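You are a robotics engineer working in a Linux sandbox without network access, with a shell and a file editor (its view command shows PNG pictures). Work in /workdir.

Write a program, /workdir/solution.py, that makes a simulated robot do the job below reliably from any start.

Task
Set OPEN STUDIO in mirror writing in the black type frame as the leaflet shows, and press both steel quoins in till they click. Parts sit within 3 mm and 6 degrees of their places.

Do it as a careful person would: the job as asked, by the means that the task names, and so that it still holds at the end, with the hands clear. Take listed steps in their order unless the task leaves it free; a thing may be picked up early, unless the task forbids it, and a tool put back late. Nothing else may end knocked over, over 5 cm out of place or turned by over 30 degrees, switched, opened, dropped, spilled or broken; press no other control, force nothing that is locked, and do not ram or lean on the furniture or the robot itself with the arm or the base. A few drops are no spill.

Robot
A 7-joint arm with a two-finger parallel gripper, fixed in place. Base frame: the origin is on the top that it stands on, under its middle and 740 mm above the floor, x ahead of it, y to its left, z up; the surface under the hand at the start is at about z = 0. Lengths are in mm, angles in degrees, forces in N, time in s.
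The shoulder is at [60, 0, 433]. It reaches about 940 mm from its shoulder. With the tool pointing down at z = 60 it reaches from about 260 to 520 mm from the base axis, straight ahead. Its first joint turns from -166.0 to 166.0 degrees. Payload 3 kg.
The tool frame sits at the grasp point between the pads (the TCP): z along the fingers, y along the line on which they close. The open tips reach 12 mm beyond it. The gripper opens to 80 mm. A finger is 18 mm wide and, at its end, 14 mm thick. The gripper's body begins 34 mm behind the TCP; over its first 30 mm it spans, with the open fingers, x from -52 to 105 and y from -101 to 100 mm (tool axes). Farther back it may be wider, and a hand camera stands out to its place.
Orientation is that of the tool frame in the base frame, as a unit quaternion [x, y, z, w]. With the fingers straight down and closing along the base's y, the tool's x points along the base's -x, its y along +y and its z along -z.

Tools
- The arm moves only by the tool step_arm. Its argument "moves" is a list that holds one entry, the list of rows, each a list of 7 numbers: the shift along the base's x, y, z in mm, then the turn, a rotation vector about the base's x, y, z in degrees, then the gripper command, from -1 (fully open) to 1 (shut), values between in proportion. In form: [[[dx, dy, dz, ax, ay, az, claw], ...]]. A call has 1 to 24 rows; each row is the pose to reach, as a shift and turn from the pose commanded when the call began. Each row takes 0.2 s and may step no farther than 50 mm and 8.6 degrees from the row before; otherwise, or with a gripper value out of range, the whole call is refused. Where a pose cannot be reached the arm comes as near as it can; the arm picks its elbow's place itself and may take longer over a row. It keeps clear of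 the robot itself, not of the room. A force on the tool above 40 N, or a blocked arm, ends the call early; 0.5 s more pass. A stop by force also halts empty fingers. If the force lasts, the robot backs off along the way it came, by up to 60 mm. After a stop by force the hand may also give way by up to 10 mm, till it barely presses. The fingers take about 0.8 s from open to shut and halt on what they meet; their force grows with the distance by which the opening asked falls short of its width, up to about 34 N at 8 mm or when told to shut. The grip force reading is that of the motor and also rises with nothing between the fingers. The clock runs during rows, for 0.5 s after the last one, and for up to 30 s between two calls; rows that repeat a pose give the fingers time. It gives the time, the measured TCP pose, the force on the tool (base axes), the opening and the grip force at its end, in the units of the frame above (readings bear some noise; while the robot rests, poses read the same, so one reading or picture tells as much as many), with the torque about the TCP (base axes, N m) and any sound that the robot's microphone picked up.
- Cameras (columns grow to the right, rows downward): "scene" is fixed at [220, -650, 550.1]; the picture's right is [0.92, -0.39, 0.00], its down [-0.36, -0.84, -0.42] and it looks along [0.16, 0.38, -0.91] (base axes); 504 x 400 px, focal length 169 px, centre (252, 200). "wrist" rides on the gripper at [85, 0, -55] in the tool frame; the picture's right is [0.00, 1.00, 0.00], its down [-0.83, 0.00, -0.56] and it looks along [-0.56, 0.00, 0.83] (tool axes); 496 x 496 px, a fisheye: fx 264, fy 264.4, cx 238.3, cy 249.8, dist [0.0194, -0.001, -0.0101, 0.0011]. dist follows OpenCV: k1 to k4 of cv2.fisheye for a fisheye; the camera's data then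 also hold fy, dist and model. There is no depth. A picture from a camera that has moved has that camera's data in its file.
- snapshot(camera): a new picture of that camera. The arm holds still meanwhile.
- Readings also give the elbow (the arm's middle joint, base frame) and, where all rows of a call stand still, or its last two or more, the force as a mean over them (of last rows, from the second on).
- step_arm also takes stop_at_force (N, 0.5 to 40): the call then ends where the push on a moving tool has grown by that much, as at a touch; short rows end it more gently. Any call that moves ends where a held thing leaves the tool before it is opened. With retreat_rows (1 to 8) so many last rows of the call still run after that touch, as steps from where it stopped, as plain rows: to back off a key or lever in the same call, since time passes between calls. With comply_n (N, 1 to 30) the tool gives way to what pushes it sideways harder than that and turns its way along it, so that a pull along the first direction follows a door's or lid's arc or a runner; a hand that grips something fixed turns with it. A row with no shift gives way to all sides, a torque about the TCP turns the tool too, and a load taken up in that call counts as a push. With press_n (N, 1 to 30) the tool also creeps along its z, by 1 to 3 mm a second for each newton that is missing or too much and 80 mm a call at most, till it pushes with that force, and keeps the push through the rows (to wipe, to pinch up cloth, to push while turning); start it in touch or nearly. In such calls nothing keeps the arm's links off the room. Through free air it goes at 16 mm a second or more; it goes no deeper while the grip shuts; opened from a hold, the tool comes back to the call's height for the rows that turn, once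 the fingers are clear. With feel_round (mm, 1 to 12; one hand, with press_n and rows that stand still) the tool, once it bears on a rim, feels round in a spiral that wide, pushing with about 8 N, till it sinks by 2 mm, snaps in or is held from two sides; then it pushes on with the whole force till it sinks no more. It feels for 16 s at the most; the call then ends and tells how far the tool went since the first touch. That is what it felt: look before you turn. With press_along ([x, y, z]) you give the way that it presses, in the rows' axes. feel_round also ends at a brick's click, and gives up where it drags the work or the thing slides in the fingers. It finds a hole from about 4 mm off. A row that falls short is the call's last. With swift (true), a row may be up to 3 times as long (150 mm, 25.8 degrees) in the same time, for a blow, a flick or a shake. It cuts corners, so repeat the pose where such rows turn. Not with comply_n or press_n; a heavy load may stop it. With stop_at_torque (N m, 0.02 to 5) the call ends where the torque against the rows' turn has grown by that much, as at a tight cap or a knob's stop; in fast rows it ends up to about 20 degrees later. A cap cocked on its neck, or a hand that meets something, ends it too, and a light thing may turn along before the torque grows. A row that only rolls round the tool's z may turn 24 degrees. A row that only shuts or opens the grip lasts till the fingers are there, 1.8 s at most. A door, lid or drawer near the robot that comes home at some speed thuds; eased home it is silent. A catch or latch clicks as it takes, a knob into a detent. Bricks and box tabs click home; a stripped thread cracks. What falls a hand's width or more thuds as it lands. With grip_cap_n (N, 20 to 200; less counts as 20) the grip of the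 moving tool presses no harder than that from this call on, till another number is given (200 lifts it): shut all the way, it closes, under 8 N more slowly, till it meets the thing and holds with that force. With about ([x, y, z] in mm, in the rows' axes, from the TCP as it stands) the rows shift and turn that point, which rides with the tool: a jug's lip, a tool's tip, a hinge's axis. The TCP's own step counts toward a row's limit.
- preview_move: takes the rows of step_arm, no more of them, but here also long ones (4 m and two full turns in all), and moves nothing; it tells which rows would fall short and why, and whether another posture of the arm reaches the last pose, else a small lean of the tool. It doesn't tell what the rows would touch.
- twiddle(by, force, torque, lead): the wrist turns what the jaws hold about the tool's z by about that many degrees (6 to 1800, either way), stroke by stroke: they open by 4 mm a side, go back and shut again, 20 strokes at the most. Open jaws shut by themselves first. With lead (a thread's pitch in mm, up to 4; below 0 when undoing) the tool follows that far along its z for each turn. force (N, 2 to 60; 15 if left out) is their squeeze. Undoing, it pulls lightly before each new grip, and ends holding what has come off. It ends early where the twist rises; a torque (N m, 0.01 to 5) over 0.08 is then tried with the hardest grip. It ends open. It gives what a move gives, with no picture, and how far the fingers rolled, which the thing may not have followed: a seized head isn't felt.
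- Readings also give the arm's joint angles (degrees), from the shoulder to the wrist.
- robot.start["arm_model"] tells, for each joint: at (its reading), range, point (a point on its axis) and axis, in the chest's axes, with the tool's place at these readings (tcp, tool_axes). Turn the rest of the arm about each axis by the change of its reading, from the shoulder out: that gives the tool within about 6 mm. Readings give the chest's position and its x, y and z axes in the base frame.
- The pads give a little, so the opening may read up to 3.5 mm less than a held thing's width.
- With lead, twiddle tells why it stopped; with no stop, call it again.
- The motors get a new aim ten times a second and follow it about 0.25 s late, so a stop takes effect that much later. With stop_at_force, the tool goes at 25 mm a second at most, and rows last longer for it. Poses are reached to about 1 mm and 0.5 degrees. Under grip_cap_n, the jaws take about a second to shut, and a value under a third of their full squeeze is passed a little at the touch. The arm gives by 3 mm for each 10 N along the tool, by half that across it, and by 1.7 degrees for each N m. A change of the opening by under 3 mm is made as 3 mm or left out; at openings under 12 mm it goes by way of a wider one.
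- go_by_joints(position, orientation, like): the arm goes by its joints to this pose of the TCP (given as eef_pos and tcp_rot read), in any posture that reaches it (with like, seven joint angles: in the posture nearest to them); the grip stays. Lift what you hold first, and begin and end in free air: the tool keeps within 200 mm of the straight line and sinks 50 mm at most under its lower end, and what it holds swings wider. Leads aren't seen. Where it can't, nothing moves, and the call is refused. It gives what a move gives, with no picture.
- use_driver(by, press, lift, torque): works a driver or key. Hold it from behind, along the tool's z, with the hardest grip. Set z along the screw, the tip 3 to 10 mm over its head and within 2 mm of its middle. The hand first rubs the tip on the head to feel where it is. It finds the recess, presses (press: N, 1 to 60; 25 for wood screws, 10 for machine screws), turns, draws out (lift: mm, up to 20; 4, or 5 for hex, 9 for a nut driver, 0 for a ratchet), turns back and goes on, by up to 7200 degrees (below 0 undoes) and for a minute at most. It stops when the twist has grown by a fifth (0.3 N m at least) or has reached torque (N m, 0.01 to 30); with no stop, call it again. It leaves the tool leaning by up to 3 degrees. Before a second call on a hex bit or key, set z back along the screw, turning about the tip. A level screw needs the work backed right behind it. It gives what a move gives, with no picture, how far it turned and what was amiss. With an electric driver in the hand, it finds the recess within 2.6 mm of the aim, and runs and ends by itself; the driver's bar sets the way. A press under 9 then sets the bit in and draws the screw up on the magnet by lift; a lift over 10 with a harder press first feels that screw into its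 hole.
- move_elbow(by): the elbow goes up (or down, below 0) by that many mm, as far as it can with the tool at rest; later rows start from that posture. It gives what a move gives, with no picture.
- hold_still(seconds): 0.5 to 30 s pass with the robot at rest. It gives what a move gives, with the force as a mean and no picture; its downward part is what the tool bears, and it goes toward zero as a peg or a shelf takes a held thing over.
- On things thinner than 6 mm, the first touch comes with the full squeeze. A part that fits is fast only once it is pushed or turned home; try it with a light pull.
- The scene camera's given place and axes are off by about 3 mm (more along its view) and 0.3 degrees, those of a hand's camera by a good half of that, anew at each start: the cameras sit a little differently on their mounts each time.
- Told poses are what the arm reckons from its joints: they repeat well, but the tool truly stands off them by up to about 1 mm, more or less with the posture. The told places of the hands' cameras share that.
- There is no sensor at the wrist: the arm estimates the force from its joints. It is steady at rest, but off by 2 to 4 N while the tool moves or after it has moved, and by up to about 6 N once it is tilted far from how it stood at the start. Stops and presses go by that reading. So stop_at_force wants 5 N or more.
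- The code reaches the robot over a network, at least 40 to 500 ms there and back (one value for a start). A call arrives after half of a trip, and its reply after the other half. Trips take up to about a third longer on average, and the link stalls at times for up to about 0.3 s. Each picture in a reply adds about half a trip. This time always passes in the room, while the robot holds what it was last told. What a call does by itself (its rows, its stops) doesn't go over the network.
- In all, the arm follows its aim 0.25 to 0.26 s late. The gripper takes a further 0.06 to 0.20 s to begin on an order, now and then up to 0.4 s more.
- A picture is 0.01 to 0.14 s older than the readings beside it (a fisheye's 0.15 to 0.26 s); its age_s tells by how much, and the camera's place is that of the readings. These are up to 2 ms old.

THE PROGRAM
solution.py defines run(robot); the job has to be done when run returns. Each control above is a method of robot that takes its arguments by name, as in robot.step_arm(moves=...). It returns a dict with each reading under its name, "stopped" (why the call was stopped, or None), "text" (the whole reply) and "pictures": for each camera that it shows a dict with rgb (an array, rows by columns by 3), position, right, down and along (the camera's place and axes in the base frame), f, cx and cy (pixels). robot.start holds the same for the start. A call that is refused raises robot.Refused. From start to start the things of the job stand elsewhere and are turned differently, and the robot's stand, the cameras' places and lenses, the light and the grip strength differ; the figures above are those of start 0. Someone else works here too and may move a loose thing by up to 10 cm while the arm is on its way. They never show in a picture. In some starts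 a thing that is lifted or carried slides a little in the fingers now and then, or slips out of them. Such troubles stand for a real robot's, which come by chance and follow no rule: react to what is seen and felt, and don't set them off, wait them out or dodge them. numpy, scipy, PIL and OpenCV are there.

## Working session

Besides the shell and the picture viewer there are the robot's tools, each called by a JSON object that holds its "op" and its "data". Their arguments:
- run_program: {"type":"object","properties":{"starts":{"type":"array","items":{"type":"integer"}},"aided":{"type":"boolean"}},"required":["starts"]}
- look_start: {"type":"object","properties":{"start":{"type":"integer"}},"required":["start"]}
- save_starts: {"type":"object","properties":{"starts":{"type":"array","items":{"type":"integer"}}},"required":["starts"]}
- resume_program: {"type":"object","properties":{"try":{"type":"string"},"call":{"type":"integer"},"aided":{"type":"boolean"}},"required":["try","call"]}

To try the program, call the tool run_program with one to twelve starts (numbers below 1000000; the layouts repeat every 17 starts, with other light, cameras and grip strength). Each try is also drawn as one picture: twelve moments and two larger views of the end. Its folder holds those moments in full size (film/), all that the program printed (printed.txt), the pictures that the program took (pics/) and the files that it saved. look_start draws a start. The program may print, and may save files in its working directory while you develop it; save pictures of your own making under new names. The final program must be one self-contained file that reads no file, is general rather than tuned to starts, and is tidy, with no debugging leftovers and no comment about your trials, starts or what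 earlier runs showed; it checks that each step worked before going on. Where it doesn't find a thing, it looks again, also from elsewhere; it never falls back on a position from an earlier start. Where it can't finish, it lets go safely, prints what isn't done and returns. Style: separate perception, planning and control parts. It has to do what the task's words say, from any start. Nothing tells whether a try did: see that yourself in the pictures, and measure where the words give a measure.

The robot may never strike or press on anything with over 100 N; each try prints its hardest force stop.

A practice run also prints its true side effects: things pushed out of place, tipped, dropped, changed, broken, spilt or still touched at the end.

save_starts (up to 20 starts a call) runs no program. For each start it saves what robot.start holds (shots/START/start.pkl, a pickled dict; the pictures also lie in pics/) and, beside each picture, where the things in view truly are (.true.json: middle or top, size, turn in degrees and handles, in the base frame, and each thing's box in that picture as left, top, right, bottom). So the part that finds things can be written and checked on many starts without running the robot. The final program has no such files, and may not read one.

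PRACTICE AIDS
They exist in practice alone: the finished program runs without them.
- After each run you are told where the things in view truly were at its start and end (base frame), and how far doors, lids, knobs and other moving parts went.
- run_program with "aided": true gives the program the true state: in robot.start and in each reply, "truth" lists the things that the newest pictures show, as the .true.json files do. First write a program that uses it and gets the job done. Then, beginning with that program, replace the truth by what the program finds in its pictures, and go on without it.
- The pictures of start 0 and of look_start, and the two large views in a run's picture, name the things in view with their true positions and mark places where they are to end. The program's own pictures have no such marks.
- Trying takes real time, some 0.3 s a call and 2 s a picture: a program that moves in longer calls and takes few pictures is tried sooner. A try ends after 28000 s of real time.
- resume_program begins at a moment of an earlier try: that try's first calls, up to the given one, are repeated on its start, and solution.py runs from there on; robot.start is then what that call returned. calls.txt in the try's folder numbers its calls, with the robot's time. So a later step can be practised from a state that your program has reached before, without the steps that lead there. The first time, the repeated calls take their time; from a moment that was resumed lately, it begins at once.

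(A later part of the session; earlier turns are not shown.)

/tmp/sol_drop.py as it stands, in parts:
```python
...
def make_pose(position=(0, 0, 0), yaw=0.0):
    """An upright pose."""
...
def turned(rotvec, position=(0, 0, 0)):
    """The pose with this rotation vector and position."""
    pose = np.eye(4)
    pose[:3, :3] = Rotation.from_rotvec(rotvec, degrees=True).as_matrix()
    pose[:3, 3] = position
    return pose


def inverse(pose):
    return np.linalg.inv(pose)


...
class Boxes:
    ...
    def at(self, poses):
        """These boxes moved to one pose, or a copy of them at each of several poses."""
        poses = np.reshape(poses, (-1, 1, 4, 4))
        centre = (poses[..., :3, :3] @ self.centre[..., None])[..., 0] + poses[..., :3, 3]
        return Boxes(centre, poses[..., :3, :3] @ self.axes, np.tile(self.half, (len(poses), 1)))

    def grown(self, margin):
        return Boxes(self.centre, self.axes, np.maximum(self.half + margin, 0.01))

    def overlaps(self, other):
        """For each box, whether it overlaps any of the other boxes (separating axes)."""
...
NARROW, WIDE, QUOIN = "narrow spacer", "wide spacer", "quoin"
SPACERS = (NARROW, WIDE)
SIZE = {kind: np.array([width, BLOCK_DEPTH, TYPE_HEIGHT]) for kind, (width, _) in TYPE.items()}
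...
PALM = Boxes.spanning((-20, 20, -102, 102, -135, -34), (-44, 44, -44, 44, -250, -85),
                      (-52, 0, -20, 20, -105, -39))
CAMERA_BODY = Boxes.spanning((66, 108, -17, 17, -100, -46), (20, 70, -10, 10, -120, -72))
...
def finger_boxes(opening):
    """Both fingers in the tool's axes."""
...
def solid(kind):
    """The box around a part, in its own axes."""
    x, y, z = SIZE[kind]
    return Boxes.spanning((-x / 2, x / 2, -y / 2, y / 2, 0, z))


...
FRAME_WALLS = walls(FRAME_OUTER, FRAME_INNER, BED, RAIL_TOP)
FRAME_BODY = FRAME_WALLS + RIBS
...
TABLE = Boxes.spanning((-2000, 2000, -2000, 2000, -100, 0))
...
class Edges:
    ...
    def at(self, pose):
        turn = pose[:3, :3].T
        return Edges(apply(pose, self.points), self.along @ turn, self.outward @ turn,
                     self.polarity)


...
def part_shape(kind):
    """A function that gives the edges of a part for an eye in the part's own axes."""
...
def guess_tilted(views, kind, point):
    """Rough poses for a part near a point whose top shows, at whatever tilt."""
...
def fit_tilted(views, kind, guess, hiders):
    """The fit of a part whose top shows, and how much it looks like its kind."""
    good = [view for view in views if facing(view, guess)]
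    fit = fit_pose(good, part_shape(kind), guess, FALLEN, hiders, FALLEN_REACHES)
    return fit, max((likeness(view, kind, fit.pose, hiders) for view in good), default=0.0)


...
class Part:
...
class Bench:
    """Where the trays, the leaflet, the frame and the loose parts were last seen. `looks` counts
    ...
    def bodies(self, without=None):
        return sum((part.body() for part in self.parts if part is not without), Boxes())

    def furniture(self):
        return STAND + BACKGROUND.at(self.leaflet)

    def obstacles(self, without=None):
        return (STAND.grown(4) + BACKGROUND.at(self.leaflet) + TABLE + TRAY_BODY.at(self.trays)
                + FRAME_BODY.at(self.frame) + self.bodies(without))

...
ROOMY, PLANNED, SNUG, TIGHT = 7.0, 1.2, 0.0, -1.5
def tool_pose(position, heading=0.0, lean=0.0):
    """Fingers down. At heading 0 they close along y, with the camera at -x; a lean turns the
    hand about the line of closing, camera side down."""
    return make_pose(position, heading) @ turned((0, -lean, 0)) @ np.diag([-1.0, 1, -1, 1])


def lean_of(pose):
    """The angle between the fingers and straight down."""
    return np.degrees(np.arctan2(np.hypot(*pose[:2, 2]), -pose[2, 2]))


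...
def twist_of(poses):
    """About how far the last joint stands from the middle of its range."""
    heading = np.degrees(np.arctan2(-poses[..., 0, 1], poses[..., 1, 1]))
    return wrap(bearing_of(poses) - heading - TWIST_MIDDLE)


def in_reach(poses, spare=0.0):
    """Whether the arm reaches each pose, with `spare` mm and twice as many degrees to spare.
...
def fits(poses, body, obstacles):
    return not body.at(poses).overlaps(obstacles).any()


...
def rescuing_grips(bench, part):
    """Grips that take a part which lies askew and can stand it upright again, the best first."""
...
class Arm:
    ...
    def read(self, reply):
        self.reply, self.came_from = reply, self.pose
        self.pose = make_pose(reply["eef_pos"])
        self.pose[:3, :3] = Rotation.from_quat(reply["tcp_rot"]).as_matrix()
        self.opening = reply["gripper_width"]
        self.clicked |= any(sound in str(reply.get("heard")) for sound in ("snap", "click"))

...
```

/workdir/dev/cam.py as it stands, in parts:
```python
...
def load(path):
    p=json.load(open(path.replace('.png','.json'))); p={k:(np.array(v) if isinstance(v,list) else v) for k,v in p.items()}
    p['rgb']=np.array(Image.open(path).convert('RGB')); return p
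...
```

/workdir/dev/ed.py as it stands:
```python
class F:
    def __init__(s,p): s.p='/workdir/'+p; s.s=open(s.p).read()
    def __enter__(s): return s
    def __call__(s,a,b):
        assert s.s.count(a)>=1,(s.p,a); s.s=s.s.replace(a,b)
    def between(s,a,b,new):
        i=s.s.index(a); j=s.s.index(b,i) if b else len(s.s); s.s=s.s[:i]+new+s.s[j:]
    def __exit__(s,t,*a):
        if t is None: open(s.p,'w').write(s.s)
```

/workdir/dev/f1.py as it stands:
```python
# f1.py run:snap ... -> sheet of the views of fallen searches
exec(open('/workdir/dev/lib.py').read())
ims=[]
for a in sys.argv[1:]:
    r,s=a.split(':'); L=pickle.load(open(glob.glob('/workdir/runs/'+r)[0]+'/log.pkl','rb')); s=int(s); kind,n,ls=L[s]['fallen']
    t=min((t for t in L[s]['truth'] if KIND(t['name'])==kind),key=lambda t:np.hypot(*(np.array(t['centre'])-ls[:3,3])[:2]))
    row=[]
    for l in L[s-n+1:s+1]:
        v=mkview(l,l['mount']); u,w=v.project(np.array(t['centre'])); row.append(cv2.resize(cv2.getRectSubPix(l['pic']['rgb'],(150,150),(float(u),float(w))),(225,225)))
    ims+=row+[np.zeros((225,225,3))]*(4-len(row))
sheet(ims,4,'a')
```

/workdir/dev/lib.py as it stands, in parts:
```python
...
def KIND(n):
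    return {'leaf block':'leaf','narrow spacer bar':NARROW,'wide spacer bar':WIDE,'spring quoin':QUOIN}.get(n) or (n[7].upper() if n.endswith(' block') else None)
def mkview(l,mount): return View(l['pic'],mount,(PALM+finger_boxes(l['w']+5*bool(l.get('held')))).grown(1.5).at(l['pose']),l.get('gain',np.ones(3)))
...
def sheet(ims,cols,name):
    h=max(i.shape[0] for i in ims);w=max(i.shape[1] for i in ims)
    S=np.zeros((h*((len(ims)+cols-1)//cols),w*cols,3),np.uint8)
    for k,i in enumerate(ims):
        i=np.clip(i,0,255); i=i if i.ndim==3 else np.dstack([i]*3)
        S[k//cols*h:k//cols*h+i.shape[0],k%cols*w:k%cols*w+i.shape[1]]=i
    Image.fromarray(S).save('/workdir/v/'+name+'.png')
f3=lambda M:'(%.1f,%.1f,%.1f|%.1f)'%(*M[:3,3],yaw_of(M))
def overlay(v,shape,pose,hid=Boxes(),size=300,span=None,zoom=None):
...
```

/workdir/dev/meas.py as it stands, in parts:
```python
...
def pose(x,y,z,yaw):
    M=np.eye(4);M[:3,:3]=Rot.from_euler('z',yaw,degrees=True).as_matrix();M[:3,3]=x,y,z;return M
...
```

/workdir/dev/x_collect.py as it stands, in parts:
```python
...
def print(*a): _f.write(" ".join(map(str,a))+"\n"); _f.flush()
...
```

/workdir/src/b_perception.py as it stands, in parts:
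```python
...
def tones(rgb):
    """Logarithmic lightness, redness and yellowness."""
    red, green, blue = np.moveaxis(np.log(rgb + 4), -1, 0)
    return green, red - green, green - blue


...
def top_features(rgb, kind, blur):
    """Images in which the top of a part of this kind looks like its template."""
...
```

```bash
cd /workdir; cat > /tmp/q.py <<'EOF'
exec(open('/workdir/dev/lib.py').read())
L=pickle.load(open('/workdir/runs/028_start222/log.pkl','rb'))
last=None
for s,l in enumerate(L[:96]):
    t=[(x['centre'],x['yaw'],x['tilt']) for x in l['truth'] or [] if x['name'].startswith('letter i ')]
    m=l['bench'] and [f3(p[1]) for p in l['bench']['parts'] if p[0]=='I']
    if (t,m)!=last and t: print(s,l['tag'],f3(l['pose']),t,m); last=(t,m)
sheet([L[93]['pic']['rgb'],L[94]['pic']['rgb']],2,'a')
EOF
python3 /tmp/q.py; cat dev/j5.py | head -30
```

```text
0 visit/map_bench (459.3,317.5,339.8|-90.0) [([96.0, 254.0, 17.0], 55.0, 0)] None
1 visit/look_round (457.2,303.9,89.8|-52.6) [([96.0, 254.0, 17.0], 55.0, 0)] []
12 visit/search_at (722.9,414.7,159.4|-89.8) [([96.0, 254.0, 17.0], 55.0, 0)] ['(96.4,252.9,5.3|55.0)']
25 inspect_frame/hover_over (441.4,307.7,56.0|-118.8) [([96.0, 254.0, 17.0], 55.0, 0)] ['(96.6,253.2,5.3|54.4)']
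29 visit/look_round (335.0,248.9,85.2|-137.9) [([96.0, 254.0, 17.0], 55.0, 0)] ['(96.7,253.3,5.3|54.6)']
33 visit/look_round (334.7,245.3,84.9|-138.4) [([94.0, 254.0, 17.0], 54.0, 0)] ['(96.7,253.3,5.3|54.6)']
37 visit/look_round (317.4,226.0,85.4|-138.8) [([86.0, 256.0, 17.0], 53.0, 0)] ['(96.7,253.3,5.3|54.6)']
94 visit/search_at (85.6,315.1,160.2|-90.0) [([86.0, 256.0, 17.0], 53.0, 0)] ['(85.4,255.2,5.3|53.2)']
95 visit/search_at (85.6,315.1,160.1|-90.1) [([86.0, 256.0, 17.0], 53.0, 0)] ['(85.8,255.3,5.3|53.2)']
import re,sys,glob,numpy as np
for d in sorted(glob.glob(sys.argv[1])):
    try: L=open(d+'/dev.txt').read().split('\n')
    except Exception: continue
    J=[(l.split()[0],l.split()[2],[int(x) for x in re.findall(r"-?\d+",l[l.rindex("["):])]) for l in L if re.search(r'\[[-\d, ]+\]$',l.strip())]
    J=[j for j in J if len(j[2])==7]
    if not J: continue
    a=np.array([j for _,_,j in J]); 
    big=[(n,j[4],j[5]) for n,w,j in J if abs(j[4])>60]
    print(d[5:],len(J),'max|j5|',abs(a[:,4]).max(),'j6 min',a[:,5].min(),'n>60',len(big),big[:5])
```

View /workdir/v/a.png

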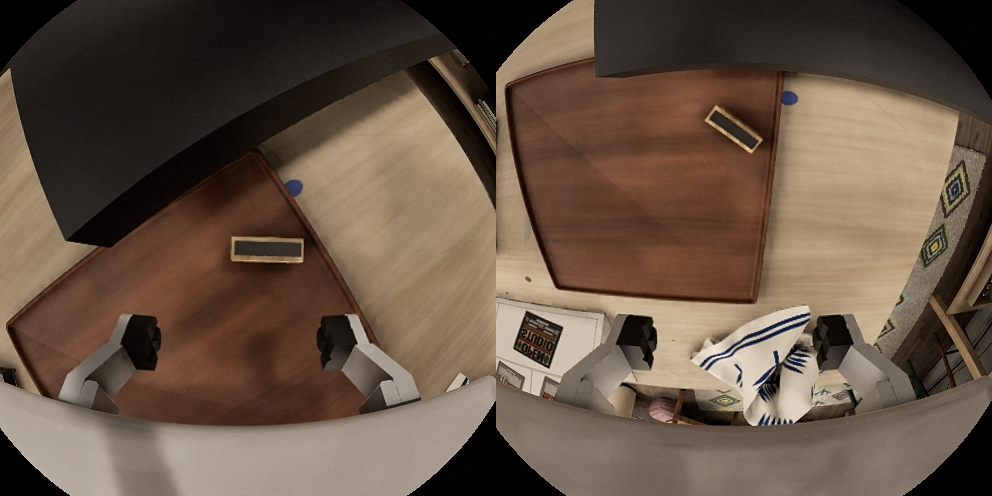

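```bash
cd /workdir; cat > /tmp/q.py <<'EOF'
exec(open('/workdir/dev/lib.py').read())
L=pickle.load(open('/workdir/runs/028_start222/log.pkl','rb'))
for s in (25,29,32,33,36,37,40,41,42):
    print(s,[(x['name'][7:11],x['centre'],x['yaw']) for x in L[s]['truth'] if x['centre'][0]<345 and x['centre'][2]>0 and x['name'][:8] in('letter t','letter i','letter p','letter s')])
EOF
python3 /tmp/q.py; awk '/snap 32 /{f=1} /snap 42 /{f=0} f' runs/028_start222/dev.txt | grep -v -E "snap [0-9]+ visit| go " | cut -c1-150 | head -60
```

```text
25 [('p bl', [200.0, 235.0, 17.0], -4.0), ('s bl', [280.0, 235.0, 17.0], 4.0), ('t bl', [120.0, 315.0, 17.0], -4.0), ('i bl', [96.0, 254.0, 17.0], 55.0)]
29 [('p bl', [340.0, 260.0, 23.0], 27.0), ('s bl', [280.0, 235.0, 17.0], 4.0), ('t bl', [120.0, 315.0, 17.0], -4.0), ('i bl', [96.0, 254.0, 17.0], 55.0)]
32 [('p bl', [340.0, 260.0, 23.0], 27.0), ('s bl', [280.0, 235.0, 17.0], 4.0), ('t bl', [120.0, 315.0, 17.0], -4.0), ('i bl', [96.0, 254.0, 17.0], 55.0)]
33 [('p bl', [334.0, 250.0, 21.0], 10.0), ('s bl', [278.0, 235.0, 17.0], 4.0), ('t bl', [118.0, 315.0, 17.0], -4.0), ('i bl', [94.0, 254.0, 17.0], 54.0)]
36 [('p bl', [334.0, 250.0, 21.0], 10.0), ('s bl', [278.0, 235.0, 17.0], 4.0), ('t bl', [118.0, 315.0, 17.0], -4.0), ('i bl', [94.0, 254.0, 17.0], 54.0)]
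37 [('p bl', [327.0, 247.0, 21.0], 11.0), ('s bl', [269.0, 232.0, 17.0], 3.0), ('t bl', [110.0, 317.0, 17.0], -8.0), ('i bl', [86.0, 256.0, 17.0], 53.0)]
40 [('p bl', [327.0, 247.0, 21.0], 11.0), ('s bl', [269.0, 232.0, 17.0], 3.0), ('t bl', [110.0, 317.0, 17.0], -8.0), ('i bl', [86.0, 256.0, 17.0], 53.0)]
41 [('p bl', [256.0, 310.0, 17.0], 31.0), ('s bl', [269.0, 232.0, 17.0], 3.0), ('t bl', [110.0, 317.0, 17.0], -8.0), ('i bl', [86.0, 256.0, 17.0], 53.0)]
42 [('p bl', [256.0, 310.0, 17.0], 31.0), ('s bl', [269.0, 232.0, 17.0], 3.0), ('t bl', [110.0, 317.0, 17.0], -8.0), ('i bl', [86.0, 256.0, 17.0], 53.0)]
FALLEN P 4 snap 32 ('(345.7,255.2,13.5|-22.7,-26.4,20.8)', 'tilt 35 q 0.76') TRUE [('letter p ', [340.0, 260.0, 23.0], 35)]
185  302s rescue F-47.7,102.3,84.5 f -0.3,0.9,-0.6 w 56.0   
188  307s move_elbow F-48.1,92.3,77.6 f -0.6,1.6,0.7 w 56.0   [78, 33, -27, 145, -38, 19, 74]
   RESCUE lean rel -15 world 28 axis 1
189  308s grasp F-48.6,92.3,62.6 f 0.5,0.2,0.3 w 56.0   
190  311s grasp F-48.9,92.3,32.9 f -0.2,2.5,0.4 w 56.0   
191  312s grasp F-47.7,93.0,33.2 f 1.4,3.8,-0.7 w 23.2   
192  314s grasp F-48.5,92.0,33.1 f 0.9,1.2,-0.3 w 56.3   
193  315s grasp F-48.1,92.1,77.6 f -1.8,0.0,-0.9 w 56.3   
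   FORGET P (345.7,255.2,13.5|26.8)
TROUBLE the grip on the P part failed
194  317s find F-48.2,92.0,77.6 f -1.7,0.1,-0.8 w 79.9   
197  320s move_elbow F-70.2,91.5,84.8 f 1.3,2.8,-1.7 w 79.9   [32, 27, 0, 153, -45, 0, 36]
202  328s move_elbow F-42.0,81.9,84.5 f 0.5,2.4,-1.6 w 79.9   [17, 30, 13, 146, -57, 8, -136]
206  332s move_elbow F-61.1,72.7,84.7 f 1.3,1.8,-0.5 w 79.9   [33, 28, 0, 152, -29, 0, -70]
211  340s move_elbow F-51.8,100.8,84.7 f 1.2,-0.0,-2.0 w 79.9   [49, 27, 0, 152, 24, 0, 73]
FALLEN P 4 snap 36 ('(328.3,235.8,28.9|-75.6,65.2,77.0)', 'tilt 90 q 0.42') TRUE [('letter p ', [334.0, 250.0, 21.0], 90)]
213  362s rescue F-51.7,100.8,84.7 f 0.9,-0.0,-1.9 w 56.0   
217  370s move_elbow F-65.3,105.1,89.3 f -1.9,-0.5,-1.0 w 56.0   [50, 36, 6, 130, -39, 63, -10]
   RESCUE lean rel 40 world 50 axis 1
218  372s grasp F-65.6,104.8,74.0 f -0.1,-0.9,0.4 w 56.0   
219  374s grasp F-65.3,104.8,44.8 f -2.6,0.1,1.2 w 56.0   
220  376s grasp F-65.2,104.5,44.9 f -1.8,-0.1,0.6 w 25.0   
221  377s grasp F-65.2,104.5,44.8 f -1.8,-0.1,0.6 w 56.0   
222  379s grasp F-65.4,104.4,88.9 f -0.9,-0.3,-0.3 w 56.0   
   FORGET P (328.3,235.8,28.9|178.1)
TROUBLE the grip on the P part failed
223  380s find F-65.4,104.5,88.8 f -0.5,-0.1,-0.6 w 79.9   
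230  392s move_elbow F-67.1,87.3,84.5 f 2.0,2.3,-0.6 w 79.9   [19, 29, 9, 149, -62, 5, -132]
238  402s move_elbow 318.9,247.1,85.3 f -0.5,0.3,-0.8 w 79.9   [56, 27, 0, 153, 56, 0, 48]
FALLEN P 4 snap 40 ('(329.1,234.4,20.7|-89.5,-7.8,8.5)', 'tilt 90 q 0.76') TRUE [('letter p ', [327.0, 247.0, 21.0], 90)]
240  424s rescue 318.9,247.1,85.2 f -0.6,0.3,-0.9 w 33.8   
   RESCUE lean rel 45 world 45 axis 0
244  431s grasp F-69.5,101.3,63.3 f -2.9,1.4,-0.0 w 33.8   
245  434s grasp F-69.0,101.4,34.2 f -2.5,-0.6,1.3 w 33.8   
246  435s grasp F-69.0,101.5,34.3 f -2.5,-0.6,1.7 w 25.9   
247  437s grasp F-69.1,101.7,71.9 f -1.3,-1.0,-0.8 w 25.9   
250  441s move_elbow 259.7,308.8,73.4 f -2.2,3.3,-2.9 w 25.9   [22, 39, 11, 151, -57, -18, -34]
251  444s lower 260.1,308.6,34.5 f -2.5,1.9,-2.1 w 25.9   
252  446s let_go 260.1,308.6,34.5 f -2.6,1.8,-2.0 w 32.0   
253  447s rise 259.9,308.6,79.6 f -1.1,1.8,-1.6 w 32.0   
254  snap 41 verify/let_go
   FORGET S (279.7,233.6,5.3|3.4)
   discover missing []
   review P(-2.8,-1.2,0.0|1.8)
255  449s approach 259.9,308.7,79.4 f -1.1,1.8,-1.6 w 56.0   
```

```bash
cd /workdir; awk '/snap 53 /{f=1} /snap 55 /{f=0} f' runs/028_start221/dev.txt | cut -c1-170 | head -14; echo; awk '/DROP wide/{f=1} f' runs/028_start230/dev.txt | grep -v -E "snap [0-9]+ visit| go |move_elbow" | cut -c1-150 | head -40; python3 dev/f1.py 028_start227:95 028_start230:104 028_start223:88 028_start228:102 028_start228:36; sed -i 's/(150,150)/(260,260)/' dev/f1.py; python3 dev/f1.py 028_start227:95 028_start230:104 028_start223:88 028_start228:102 028_start228:36
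```

```text
341  snap 53 visit/look_round
FALLEN N 4 snap 53 ('(342.2,-406.0,20.0|77.5,63.2,-77.9)', 'tilt 90 q 0.72') TRUE [('letter n ', [340.0, -418.0, 20.0], 90)]
   FORGET N (342.2,-406.0,20.0|-98.0)
342  610s find F-74.7,47.2,84.6 f 0.6,0.4,-1.2 w 80.0   
344  613s go F-11.7,45.6,159.9 f -0.5,-0.1,-1.7 w 80.0   [-39, 27, -16, 129, 16, 26, 23]
345  614s move_elbow F-11.7,45.7,159.8 f -0.6,0.1,-1.5 w 80.0   [-39, 27, -16, 129, 16, 26, 23]
346  snap 54 visit/search_at
   review PF(12.5,47.8,3.0|0.0) EF(-11.1,47.8,3.0|0.0)
   discover missing ['N']
347  616s find F-11.7,45.7,159.8 f -0.6,0.1,-1.6 w 80.0   
349  618s go 399.5,-283.1,160.1 f 0.2,0.0,-0.3 w 80.0   [-24, 17, -13, 147, 13, 17, 40]
350  619s move_elbow 399.4,-283.4,160.2 f 0.3,-0.2,-0.3 w 80.0   [-24, 17, -13, 147, 13, 17, 40]

DROP wide spacer (494.8,-69.5,41.3|-138.4)
   FORGET wide spacer (494.5,-69.5,41.2|-131.1)
714  1420s rise F-0.4,-37.3,108.7 f -1.2,1.8,0.7 w 31.7   
TROUBLE the wide spacer part slipped out
715  1422s find F-0.4,-37.3,108.5 f -1.0,1.6,0.6 w 79.4   
FALLEN wide spacer 4 snap 104 None TRUE [('wide spac', [489.0, -65.0, 18.0], 5)]
733  1476s find F10.3,-67.2,84.8 f -1.2,0.2,0.7 w 79.4   
   review DF(-15.8,-5.8,3.0|0.0) IF(-38.0,-5.9,3.0|-0.0) UF(14.0,-5.8,3.0|0.0) OF(-62.5,-5.8,3.0|0.0)
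   discover missing []
   review IF(-38.0,-5.9,3.0|-0.0) DF(-15.8,-5.8,3.0|0.0) OF(-62.5,-5.8,3.0|0.0)
   discover missing []
TROUBLE the wide spacer part cannot be reached
   review IF(-38.0,-5.9,3.0|-0.0) DF(-15.8,-5.8,3.0|0.0) OF(-62.5,-5.8,3.0|0.0)
   discover missing []
TROUBLE the wide spacer part cannot be reached
   review IF(-38.0,-5.9,3.0|-0.0) DF(-15.8,-5.8,3.0|0.0) OF(-62.5,-5.8,3.0|0.0)
   discover missing []
TROUBLE the wide spacer part cannot be reached
   review IF(-38.0,-5.9,3.0|-0.0) DF(-15.8,-5.8,3.0|0.0) OF(-62.5,-5.8,3.0|0.0)
   discover missing []
TROUBLE the wide spacer part cannot be reached
   review IF(-38.0,-5.9,3.0|-0.0) DF(-15.8,-5.8,3.0|0.0) OF(-62.5,-5.8,3.0|0.0)
   discover missing []
TROUBLE the wide spacer part cannot be reached
   review IF(-38.0,-5.9,3.0|-0.0) DF(-15.8,-5.8,3.0|0.0) OF(-62.5,-5.8,3.0|0.0)
   discover missing []
TROUBLE the wide spacer part cannot be reached
   review IF(-38.0,-5.9,3.0|-0.0) DF(-15.8,-5.8,3.0|0.0) OF(-62.5,-5.8,3.0|0.0)
   discover missing []
TROUBLE the wide spacer part cannot be reached
   review IF(-38.0,-5.9,3.0|-0.0) DF(-15.8,-5.8,3.0|0.0) OF(-62.5,-5.8,3.0|0.0)
   discover missing []
TROUBLE the wide spacer part cannot be reached
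   review IF(-38.0,-5.9,3.0|-0.0) DF(-15.8,-5.8,3.0|0.0) OF(-62.5,-5.8,3.0|0.0)
   discover missing []
TROUBLE the wide spacer part cannot be reached
   review IF(-38.0,-5.9,3.0|-0.0) DF(-15.8,-5.8,3.0|0.0) OF(-62.5,-5.8,3.0|0.0) wiF(6.8,-47.1,2.9|-7.8)
   discover missing ['wide spacer']
TROUBLE the wide spacer part cannot be reached
778  1583s find F-36.8,-1.1,159.5 f 0.6,-1.0,0.5 w 79.4   
```

View /workdir/v/a.png

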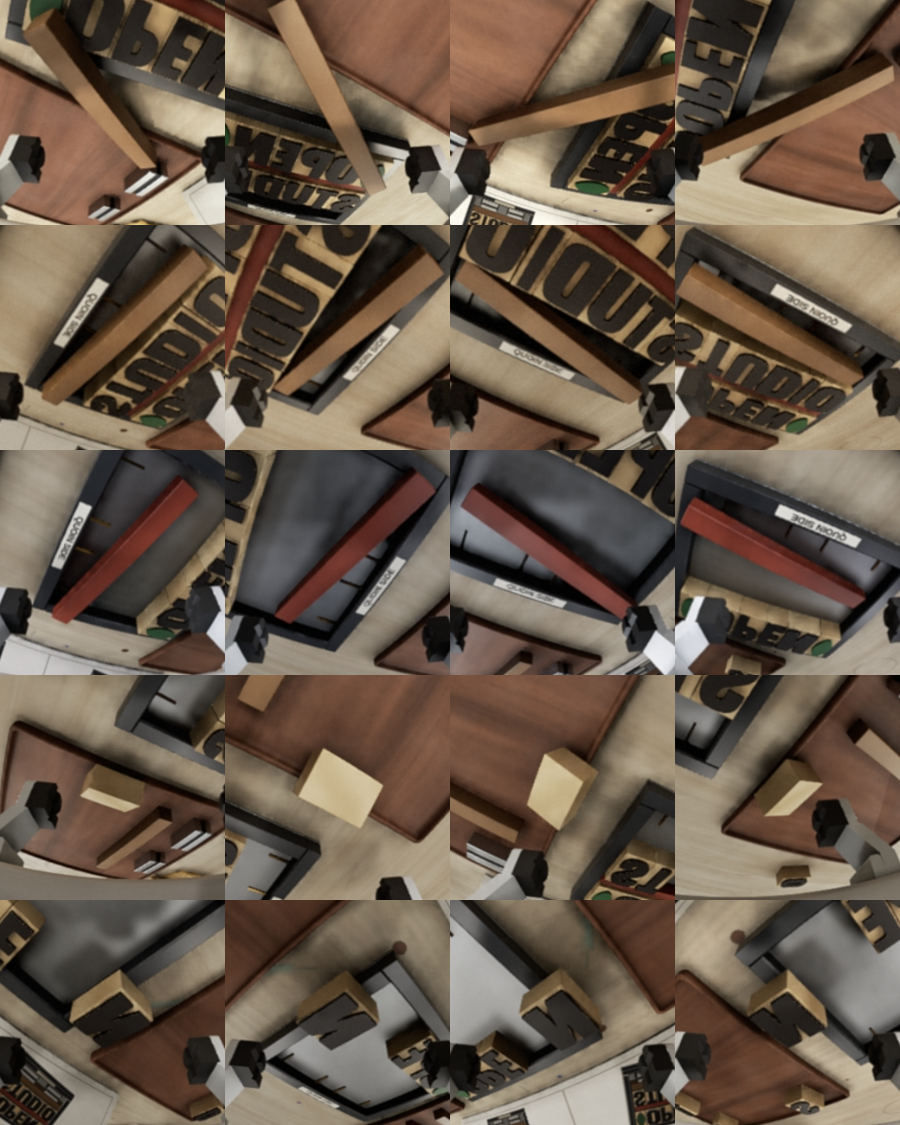

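```bash
cd /workdir; cat > dev/f4.py <<'EOF'
# f4.py run:snap ... -> tilted candidates
exec(open('/workdir/dev/lib.py').read())
ims=[]
for a in sys.argv[1:]:
    r,s=a.split(':'); L=pickle.load(open(glob.glob('/workdir/runs/'+r)[0]+'/log.pkl','rb')); s=int(s); kind,n,ls=L[s]['fallen']
    t=min((t for t in L[s]['truth'] if KIND(t['name'])==kind),key=lambda t:np.hypot(*(np.array(t['centre'])-ls[:3,3])[:2]))
    views=[mkview(l,l['mount']) for l in L[s-n+1:s+1]]
    B=L[s]['bench']; b=Bench(B['trays'],B['leaflet'],B['frame']); b.parts=[Part(*p) for p in B['parts']]
    hiders=b.furniture()+(FRAME_BODY.at(b.frame)+b.bodies()).grown(-1); solids=TABLE+FRAME_WALLS.at(b.frame)+b.bodies()
    room=lambda pose,sl: not solid(kind).grown(-sl).at(pose).overlaps(solids).any()
    err=lambda p:(inverse(p)@np.r_[t['centre'],1])[:3]-(0,0,SIZE[kind][2]/2)
    t0=time.time(); G=guess_tilted(views,kind,ls[:3,3]); t1=time.time(); out=[]
    print(a,kind,t['centre'],t['yaw'],t['tilt'],'last seen',f3(ls),len(G),'%.0fs'%(t1-t0))
    for i,g in enumerate([g for g in G if room(g,6)][:30]):
        f,k=fit_tilted(views,kind,g,hiders); out.append((f.support*k,i,f,k,g))
    out.sort(key=lambda o:-o[0])
    for q,i,f,k,g in out[:4]: print('   #%d s%.2f a%.2f seen %.2f k%.2f'%(i,f.support,f.agreeing,f.seen,k),err(g),'->',err(f.pose),'tilt %.0f'%np.degrees(np.arccos(f.pose[2,2])),room(f.pose,3))
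    if out: ims+=[overlay(v,part_shape(kind),out[0][2].pose,size=220) for v in views]
sheet(ims[:32],4,'a')
EOF
OMP_NUM_THREADS=1 python3 dev/f4.py 028_start227:95 028_start230:104 028_start223:41 028_start228:36
cat > /tmp/q.py <<'EOF'
exec(open('/workdir/dev/lib.py').read())
L=pickle.load(open('/workdir/runs/028_start221/log.pkl','rb'));l=L[53]
B=l['bench']; b=Bench(B['trays'],B['leaflet'],B['frame']); b.parts=[Part(*p) for p in B['parts']]
p=Part('N',turned((77.5,63.2,-77.9),(342.2,-406.0,20.0))); b.parts.append(p)
print(inverse(b.frame)@p.pose)
for g in islice(rescuing_grips(b,p),8): print(g.closing,g.opening,lean_of(g.at(p.pose)),g.cost)
ob=b.obstacles(without=p)
for side in (0,180):
  for lean in (30,45,60):
    for back in (0,12):
      for shift in (-8,0,8):
        hold = tool_pose((shift,0,11.5), side, lean) @ make_pose((0, 0, -back)); at=p.pose@hold
        print(side,lean,back,shift,'%.0f'%lean_of(at),in_reach(at,TIGHT),in_reach(at,PLANNED),fits(at,finger_boxes(50),ob),fits(at,PALM+CAMERA_BODY,ob),'%.0f'%twist_of(at))
EOF
python3 /tmp/q.py
```

```text
028_start227:95 wide spacer [579.0, 318.0, 26.0] 57.0 13 last seen (571.2,322.3,42.7|-115.1) 190 27s
   #1 s0.21 a0.19 seen 0.71 k1.00 [-56.88  10.7  -43.07] -> [-58.49   1.05 -43.82] tilt 24 True
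   #0 s0.16 a0.19 seen 0.95 k1.00 [-32.88  10.7  -43.07] -> [-32.53   3.97 -44.47] tilt 22 True
   #2 s0.12 a0.12 seen 0.71 k1.00 [  58.64 -127.69   49.46] -> [  67.3  -138.41    0.46] tilt 11 False
028_start230:104 wide spacer [489.0, -65.0, 18.0] 40.0 5 last seen (494.5,-69.5,41.2|-131.1) 190 26s
028_start223:41 N [336.0, 300.0, 21.0] 65.0 19 last seen (333.4,303.7,42.3|67.6) 540 20s
   #28 s0.43 a0.43 seen 1.00 k0.83 [ 5.36 -7.01 -1.99] -> [ 1.15 -2.89 -2.6 ] tilt 28 True
   #6 s0.29 a0.28 seen 1.00 k0.71 [-8.94  1.38  5.95] -> [-8.31  0.95  6.98] tilt 64 True
   #18 s0.26 a0.26 seen 1.00 k0.73 [-7.01  0.86 10.95] -> [-7.78  0.8   8.24] tilt 64 True
   #17 s0.25 a0.27 seen 1.00 k0.69 [-1.88 -2.61  7.14] -> [-2.42 -4.11  4.72] tilt 52 True
028_start228:36 N [370.0, 373.0, 29.0] 0.0 0 last seen (374.3,375.5,41.6|0.8) 540 21s
   #28 s0.29 a0.32 seen 1.00 k0.48 [-6.85 -0.6  -6.74] -> [-3.49 -0.06 -4.51] tilt 21 True
   #26 s0.28 a0.31 seen 1.00 k0.50 [-7.96  4.61  6.88] -> [-9.47  5.48  3.92] tilt 65 True
   #3 s0.26 a0.27 seen 1.00 k0.52 [-12.55   8.84  -1.87] -> [-12.94   8.75  -0.7 ] tilt 74 True
   #2 s0.27 a0.28 seen 1.00 k0.48 [ 9.09 -6.84  3.13] -> [10.09 -7.45  3.  ] tilt 72 True
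[[  0.01   0.22   0.98 -48.95]
 [ -0.     0.98  -0.22  31.49]
 [ -1.     0.     0.01  19.78]
 [  0.     0.     0.     1.  ]]
0 30 0 -8 60 True True False False 79
0 30 0 0 60 True True False False 79
0 30 0 8 60 True True False False 79
0 30 12 -8 60 True True False False 78
0 30 12 0 60 True True False False 78
0 30 12 8 60 True True False False 78
0 45 0 -8 45 True True False False 81
0 45 0 0 45 True True False False 81
0 45 0 8 45 True True False False 81
0 45 12 -8 45 True True False True 80
0 45 12 0 45 True True False False 80
0 45 12 8 45 True True False False 80
0 60 0 -8 30 True True False True 83
0 60 0 0 30 True True False True 83
0 60 0 8 30 True True False False 83
0 60 12 -8 30 True True False True 83
0 60 12 0 30 True True False True 83
0 60 12 8 30 True True False True 83
180 30 0 -8 120 False False False False -101
180 30 0 0 120 False False False False -101
180 30 0 8 120 False False False False -101
180 30 12 -8 120 False False False False -102
180 30 12 0 120 False False False False -102
180 30 12 8 120 False False False False -102
180 45 0 -8 135 False False False False -99
180 45 0 0 135 False False False False -99
180 45 0 8 135 False False False False -99
180 45 12 -8 135 False False False False -100
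180 45 12 0 135 False False False False -100
180 45 12 8 135 False False False False -100
180 60 0 -8 150 False False False False -97
180 60 0 0 150 False False False False -97
180 60 0 8 150 False False False False -97
180 60 12 -8 150 False False False False -97
180 60 12 0 150 False False False False -97
180 60 12 8 150 False False False False -97
```

```bash
cd /workdir; cat > /tmp/e4.py <<'EOF'
exec(open('/workdir/dev/ed.py').read())
with F('src/b_perception.py') as f:
    f("(points[..., 2] < 75) / max(sum(weights), 1)","(points[..., 2] < 75) / np.sqrt(max(sum(weights), 1))")
    f("    images = [top_features(view.rgb, kind, 10)[-1] for view in views]\n","    images = [tones(view.rgb)[2] if kind == WIDE else top_features(view.rgb, kind, 10)[0]\n              for view in views]\n")
    f("(6, 3) if kind in SPACERS else (18, 5)","(6, 3) if kind in SPACERS else (18, 4)")
    f("paint, half, yaws, 10, 14)","paint, half, yaws, 16, 14)")
EOF
python3 /tmp/e4.py; OMP_NUM_THREADS=1 python3 dev/f4.py 028_start227:{95,106} 028_start230:{104,119} 028_start223:41 028_start228:{36,45}
```

```text
028_start227:95 wide spacer [579.0, 318.0, 26.0] 57.0 13 last seen (571.2,322.3,42.7|-115.1) 304 27s
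   #1 s0.21 a0.19 seen 0.71 k1.00 [-56.88  10.7  -43.07] -> [-58.49   1.05 -43.82] tilt 24 True
   #0 s0.16 a0.19 seen 0.95 k1.00 [-32.88  10.7  -43.07] -> [-32.53   3.97 -44.47] tilt 22 True
028_start227:106 wide spacer [579.0, 318.0, 26.0] 57.0 13 last seen (571.2,322.3,42.7|-115.1) 304 25s
   #2 s0.28 a0.30 seen 0.86 k1.00 [  4.89 -30.7  -29.  ] -> [  5.75 -27.45 -28.64] tilt 16 True
   #0 s0.27 a0.28 seen 0.99 k1.00 [-4.93 10.33  1.5 ] -> [-1.87  9.73  1.09] tilt 4 False
   #3 s0.27 a0.27 seen 0.99 k1.00 [  9.7  -18.97  -8.54] -> [ 11.02 -22.05  -8.05] tilt 8 True
   #5 s0.23 a0.23 seen 0.93 k1.00 [ -7.74 -34.84 -23.07] -> [ -5.75 -29.15 -27.81] tilt 13 True
028_start230:104 wide spacer [489.0, -65.0, 18.0] 40.0 5 last seen (494.5,-69.5,41.2|-131.1) 304 26s
   #0 s0.42 a0.43 seen 1.00 k1.00 [ -0.58  -4.8  -10.33] -> [ -0.7   -1.26 -10.26] tilt 16 False
   #10 s0.37 a0.36 seen 1.00 k1.00 [-1.82 15.73  2.8 ] -> [-2.15 11.53 -2.44] tilt 8 True
   #1 s0.34 a0.35 seen 1.00 k1.00 [ 2.25 -6.93 -6.21] -> [-0.27 -3.49 -7.94] tilt 23 True
   #7 s0.33 a0.37 seen 0.97 k1.00 [ 1.11 -9.91 -2.  ] -> [-0.59 -9.67 -4.35] tilt 17 True
028_start230:119 wide spacer [489.0, -65.0, 18.0] 40.0 5 last seen (494.5,-69.5,41.2|-131.1) 304 28s
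   #3 s0.36 a0.38 seen 1.00 k1.00 [  1.31  -4.16 -10.33] -> [ -1.56  -0.89 -10.06] tilt 18 False
   #13 s0.36 a0.40 seen 1.00 k1.00 [-1.49 14.07 -0.4 ] -> [-2.47  8.99 -4.51] tilt 22 True
   #1 s0.35 a0.36 seen 1.00 k1.00 [ 2.25 -6.93 -6.21] -> [ 3.   -5.44 -6.6 ] tilt 23 True
   #9 s0.35 a0.34 seen 1.00 k1.00 [ 1.11 -9.91 -7.  ] -> [ 2.49 -9.04 -4.7 ] tilt 17 True
028_start223:41 N [336.0, 300.0, 21.0] 65.0 19 last seen (333.4,303.7,42.3|67.6) 560 14s
   #21 s0.85 a0.85 seen 1.00 k0.89 [ 5.55 -4.65  1.71] -> [ 0.71 -0.84 -0.76] tilt 19 True
   #16 s0.85 a0.85 seen 1.00 k0.89 [ 5.64 -2.58  5.28] -> [ 0.71 -0.84 -0.76] tilt 19 True
   #17 s0.81 a0.81 seen 1.00 k0.89 [ 1.05 -3.08 -4.12] -> [ 0.66 -1.   -0.65] tilt 19 True
   #2 s0.81 a0.81 seen 1.00 k0.89 [-0.82 -1.03  4.62] -> [ 0.65 -0.99 -0.65] tilt 19 True
028_start228:36 N [370.0, 373.0, 29.0] 0.0 0 last seen (374.3,375.5,41.6|0.8) 560 14s
   #24 s0.73 a0.73 seen 1.00 k0.88 [-3.29  2.6  -4.  ] -> [-0.65 -0.13 -0.3 ] tilt 0 True
   #2 s0.73 a0.73 seen 1.00 k0.88 [ 2.31 -0.46 -4.83] -> [-0.65 -0.13 -0.3 ] tilt 0 True
   #5 s0.71 a0.71 seen 1.00 k0.88 [-0.71 -0.6   1.  ] -> [ 0.63  0.14 -0.27] tilt 0 True
   #13 s0.71 a0.71 seen 1.00 k0.88 [ 2.31 -2.09  1.73] -> [ 0.63  0.14 -0.27] tilt 0 True
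028_start228:45 N [370.0, 373.0, 29.0] 0.0 0 last seen (374.3,375.5,41.6|0.8) 560 14s
   #3 s0.79 a0.78 seen 1.00 k0.85 [ 0.37 -0.83 -5.59] -> [-0.55 -0.19 -0.3 ] tilt 1 True
   #16 s0.79 a0.78 seen 1.00 k0.85 [ 0.58  0.54 -4.83] -> [-0.55 -0.19 -0.3 ] tilt 1 True
   #21 s0.79 a0.78 seen 1.00 k0.85 [ 2.83  2.9  -0.59] -> [-0.55 -0.19 -0.3 ] tilt 1 True
   #8 s0.79 a0.78 seen 1.00 k0.81 [-3.75 -3.16 -1.71] -> [ 0.56  0.23 -0.38] tilt 0 True
```

```bash
cd /workdir; cat > /tmp/e4.py <<'EOF'
exec(open('/workdir/dev/ed.py').read())
with F('src/b_perception.py') as f:
    f('''            blend += weight * cv2.remap(image.astype(np.float32), pixels, None, cv2.INTER_LINEAR)
    blend *= (points[..., 2] > -6) * (points[..., 2] < 75) / np.sqrt(max(sum(weights), 1))
''','''            blend += weight * cv2.remap(image.astype(np.float32), pixels, None, cv2.INTER_LINEAR)
    possible = (points[..., 2] > 8) & (points[..., 2] < 75)
    blend = possible * (blend - np.median(blend[possible])) / np.sqrt(max(sum(weights), 1))
''')
EOF
python3 /tmp/e4.py; OMP_NUM_THREADS=1 python3 dev/f4.py 028_start227:{95,106} 028_start230:{104,119} 028_start227:52 028_start228:70
```

```text
028_start227:95 wide spacer [579.0, 318.0, 26.0] 57.0 13 last seen (571.2,322.3,42.7|-115.1) 304 26s
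   #9 s0.28 a0.28 seen 0.98 k1.00 [0.23 5.65 6.09] -> [-0.29  4.34  8.32] tilt 12 False
   #8 s0.26 a0.27 seen 1.00 k1.00 [-5.93  9.91  2.01] -> [-6.12 11.57  1.42] tilt 13 True
   #10 s0.24 a0.26 seen 0.98 k1.00 [-7.97 10.05  2.67] -> [-4.03  9.05  3.63] tilt 11 False
   #2 s0.24 a0.24 seen 0.97 k1.00 [-3.21  6.36  7.01] -> [-2.79  4.8   8.21] tilt 13 False
028_start227:106 wide spacer [579.0, 318.0, 26.0] 57.0 13 last seen (571.2,322.3,42.7|-115.1) 304 28s
   #21 s0.33 a0.35 seen 1.00 k1.00 [-1.41  5.49  7.01] -> [-1.95  2.83  7.73] tilt 10 False
   #17 s0.33 a0.32 seen 0.99 k1.00 [0.23 5.65 6.09] -> [-2.36  3.66  7.63] tilt 12 False
   #10 s0.30 a0.35 seen 1.00 k1.00 [-4.06  9.34  1.09] -> [-2.19  9.44 -2.41] tilt 18 False
   #19 s0.28 a0.27 seen 0.99 k1.00 [ 10.33 -18.14  -9.47] -> [ 11.03 -22.01  -8.41] tilt 7 True
028_start230:104 wide spacer [489.0, -65.0, 18.0] 40.0 5 last seen (494.5,-69.5,41.2|-131.1) 304 27s
   #0 s0.42 a0.43 seen 1.00 k1.00 [ -0.58  -4.8  -10.33] -> [ -0.7   -1.26 -10.26] tilt 16 False
   #4 s0.35 a0.38 seen 0.97 k1.00 [  1.46 -13.11  -3.17] -> [-0.48 -9.77 -4.32] tilt 17 True
   #28 s0.34 a0.36 seen 1.00 k1.00 [  0.58   4.67 -10.4 ] -> [  0.86  -0.69 -10.58] tilt 23 False
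   #1 s0.34 a0.35 seen 1.00 k1.00 [ 2.25 -6.93 -6.21] -> [-0.27 -3.49 -7.94] tilt 23 True
028_start230:119 wide spacer [489.0, -65.0, 18.0] 40.0 5 last seen (494.5,-69.5,41.2|-131.1) 304 27s
   #3 s0.36 a0.38 seen 1.00 k1.00 [  1.31  -4.16 -10.33] -> [ -1.56  -0.89 -10.06] tilt 18 False
   #20 s0.36 a0.40 seen 1.00 k1.00 [-1.49 14.07 -0.4 ] -> [-2.47  8.99 -4.51] tilt 22 True
   #1 s0.35 a0.36 seen 1.00 k1.00 [ 2.25 -6.93 -6.21] -> [ 3.   -5.44 -6.6 ] tilt 23 True
   #10 s0.35 a0.34 seen 1.00 k1.00 [ 1.11 -9.91 -7.  ] -> [ 2.49 -9.04 -4.7 ] tilt 17 True
028_start227:52 narrow spacer [670.0, 295.0, 16.0] 15.0 2 last seen (670.7,295.3,43.2|28.6) 304 26s
   #21 s0.77 a0.77 seen 1.00 k1.00 [-1.57  2.62  6.04] -> [ 0.18 -0.97 -0.89] tilt 3 True
   #19 s0.77 a0.77 seen 1.00 k1.00 [ 2.57 -2.24  6.11] -> [-0.18  0.97 -0.89] tilt 3 True
   #18 s0.77 a0.77 seen 1.00 k1.00 [0.38 0.89 5.99] -> [ 0.18 -0.97 -0.89] tilt 3 True
   #15 s0.77 a0.77 seen 1.00 k1.00 [ 2.68 -1.93  6.29] -> [-0.18  0.97 -0.89] tilt 3 True
028_start228:70 narrow spacer [561.0, 318.0, 25.0] 0.0 7 last seen (555.2,316.9,42.4|0.6) 304 27s
   #27 s0.81 a0.85 seen 1.00 k1.00 [-0.5   3.02  1.22] -> [0.53 0.16 0.16] tilt 7 True
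   #10 s0.81 a0.85 seen 1.00 k1.00 [0.83 1.82 6.27] -> [0.53 0.16 0.16] tilt 7 True
   #6 s0.81 a0.85 seen 1.00 k1.00 [0.18 3.08 0.86] -> [0.53 0.16 0.16] tilt 7 True
   #1 s0.41 a0.40 seen 0.99 k1.00 [1.43 4.11 5.6 ] -> [0.38 2.48 3.45] tilt 4 False
```

View /workdir/v/a.png

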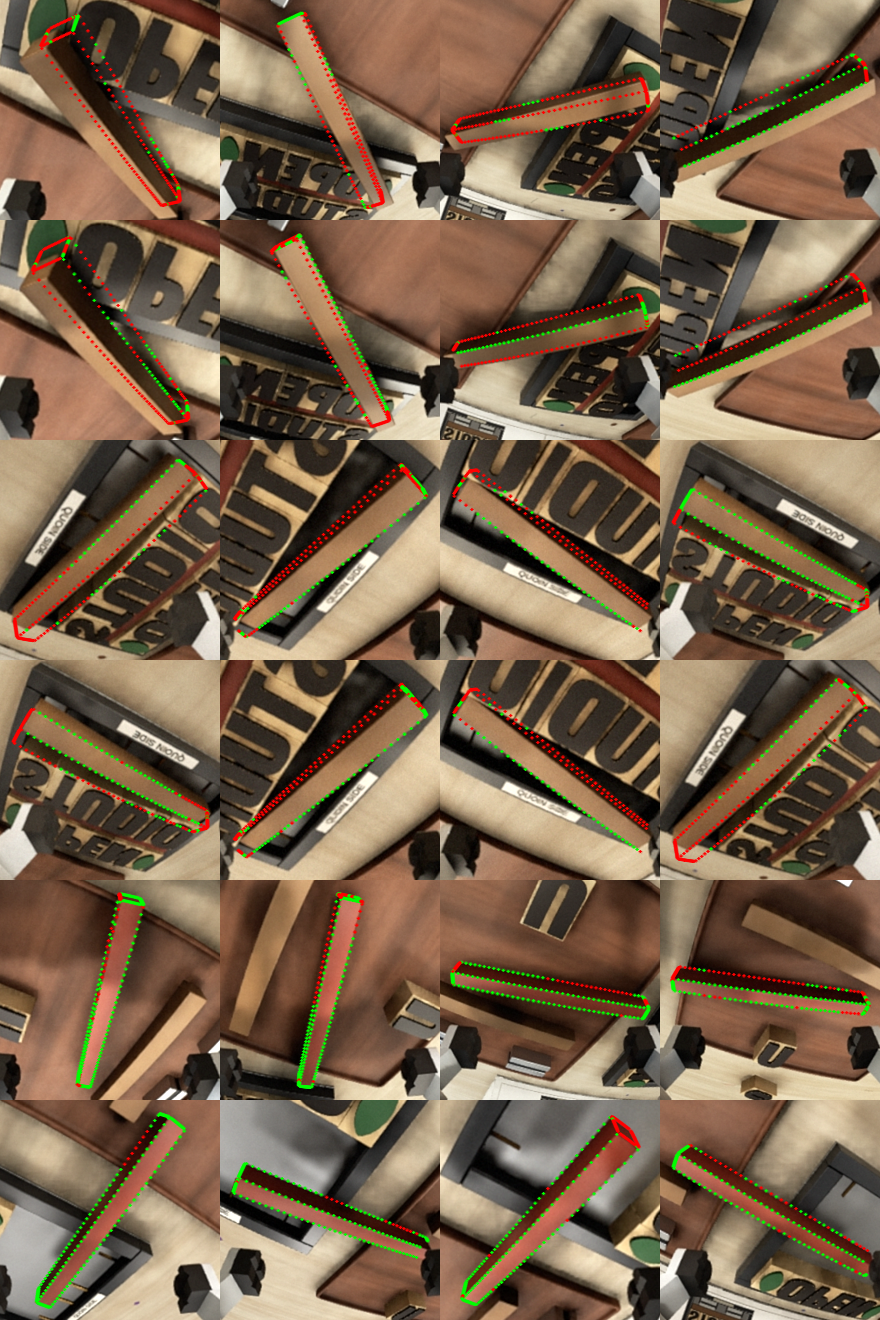

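```bash
cd /workdir; sed -i 's/images = \[tones(view.rgb)\[2\] if kind == WIDE/images = [view.rgb @ (1, 0, -1) if kind == WIDE/' src/b_perception.py; OMP_NUM_THREADS=1 python3 dev/f4.py 028_start227:{95,106,121} 028_start230:{104,119}
```

```text
028_start227:95 wide spacer [579.0, 318.0, 26.0] 57.0 13 last seen (571.2,322.3,42.7|-115.1) 304 26s
   #27 s0.86 a0.84 seen 1.00 k1.00 [-3.02 -3.86 -4.43] -> [-0.84 -1.27 -0.65] tilt 13 True
   #16 s0.86 a0.84 seen 1.00 k1.00 [-6.03 -3.5   0.16] -> [-0.84 -1.27 -0.65] tilt 13 True
   #19 s0.86 a0.84 seen 1.00 k1.00 [-6.71 -0.83 -2.99] -> [-0.84 -1.27 -0.65] tilt 13 True
   #13 s0.86 a0.84 seen 1.00 k1.00 [-0.99 -3.61 -0.54] -> [-0.84 -1.28 -0.65] tilt 13 True
028_start227:106 wide spacer [579.0, 318.0, 26.0] 57.0 13 last seen (571.2,322.3,42.7|-115.1) 304 26s
   #12 s0.64 a0.66 seen 1.00 k1.00 [ 4.03 -1.61 -2.99] -> [-0.86 -1.82 -0.67] tilt 13 True
   #20 s0.64 a0.66 seen 1.00 k1.00 [-0.17 -1.58  2.67] -> [-0.86 -1.82 -0.66] tilt 13 True
   #1 s0.64 a0.66 seen 1.00 k1.00 [-3.   -2.64 -3.5 ] -> [-0.86 -1.82 -0.66] tilt 13 True
   #0 s0.64 a0.66 seen 1.00 k1.00 [-2.95 -1.03 -2.33] -> [-0.87 -1.82 -0.67] tilt 13 True
028_start227:121 wide spacer [579.0, 318.0, 26.0] 57.0 13 last seen (571.2,322.3,42.7|-115.1) 304 25s
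   #8 s0.76 a0.78 seen 1.00 k1.00 [ 1.18 -3.39  0.16] -> [-0.95 -1.   -0.59] tilt 13 True
   #14 s0.76 a0.78 seen 1.00 k1.00 [-0.79  2.96 -4.  ] -> [ 0.95  1.   -0.59] tilt 13 True
   #5 s0.76 a0.78 seen 1.00 k1.00 [-0.99 -3.61 -0.54] -> [-0.95 -1.   -0.59] tilt 13 True
   #12 s0.76 a0.78 seen 1.00 k1.00 [-1.37 -2.31 -3.06] -> [-0.95 -1.   -0.59] tilt 13 True
028_start230:104 wide spacer [489.0, -65.0, 18.0] 40.0 5 last seen (494.5,-69.5,41.2|-131.1) 304 27s
   #10 s0.77 a0.79 seen 1.00 k1.00 [-1.25  3.41  4.67] -> [-0.64  0.24 -0.41] tilt 5 True
   #22 s0.77 a0.79 seen 1.00 k1.00 [-1.55 -2.03 -3.17] -> [-0.65  0.23 -0.41] tilt 5 True
   #15 s0.77 a0.79 seen 1.00 k1.00 [ 2.02  1.01 -1.69] -> [-0.64  0.24 -0.41] tilt 5 True
   #9 s0.77 a0.79 seen 1.00 k1.00 [-0.61  1.52 -0.33] -> [-0.64  0.25 -0.41] tilt 5 True
028_start230:119 wide spacer [489.0, -65.0, 18.0] 40.0 5 last seen (494.5,-69.5,41.2|-131.1) 304 26s
   #1 s0.82 a0.82 seen 1.00 k1.00 [-0.85  1.9   1.83] -> [-0.75  0.35 -0.31] tilt 5 True
   #2 s0.82 a0.82 seen 1.00 k1.00 [-1.91  1.76  3.31] -> [-0.75  0.36 -0.31] tilt 5 True
   #3 s0.82 a0.82 seen 1.00 k1.00 [0.94 1.37 2.28] -> [-0.75  0.35 -0.31] tilt 5 True
   #14 s0.82 a0.82 seen 1.00 k1.00 [-0.94 -0.84 -2.42] -> [-0.75  0.36 -0.31] tilt 5 True
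```

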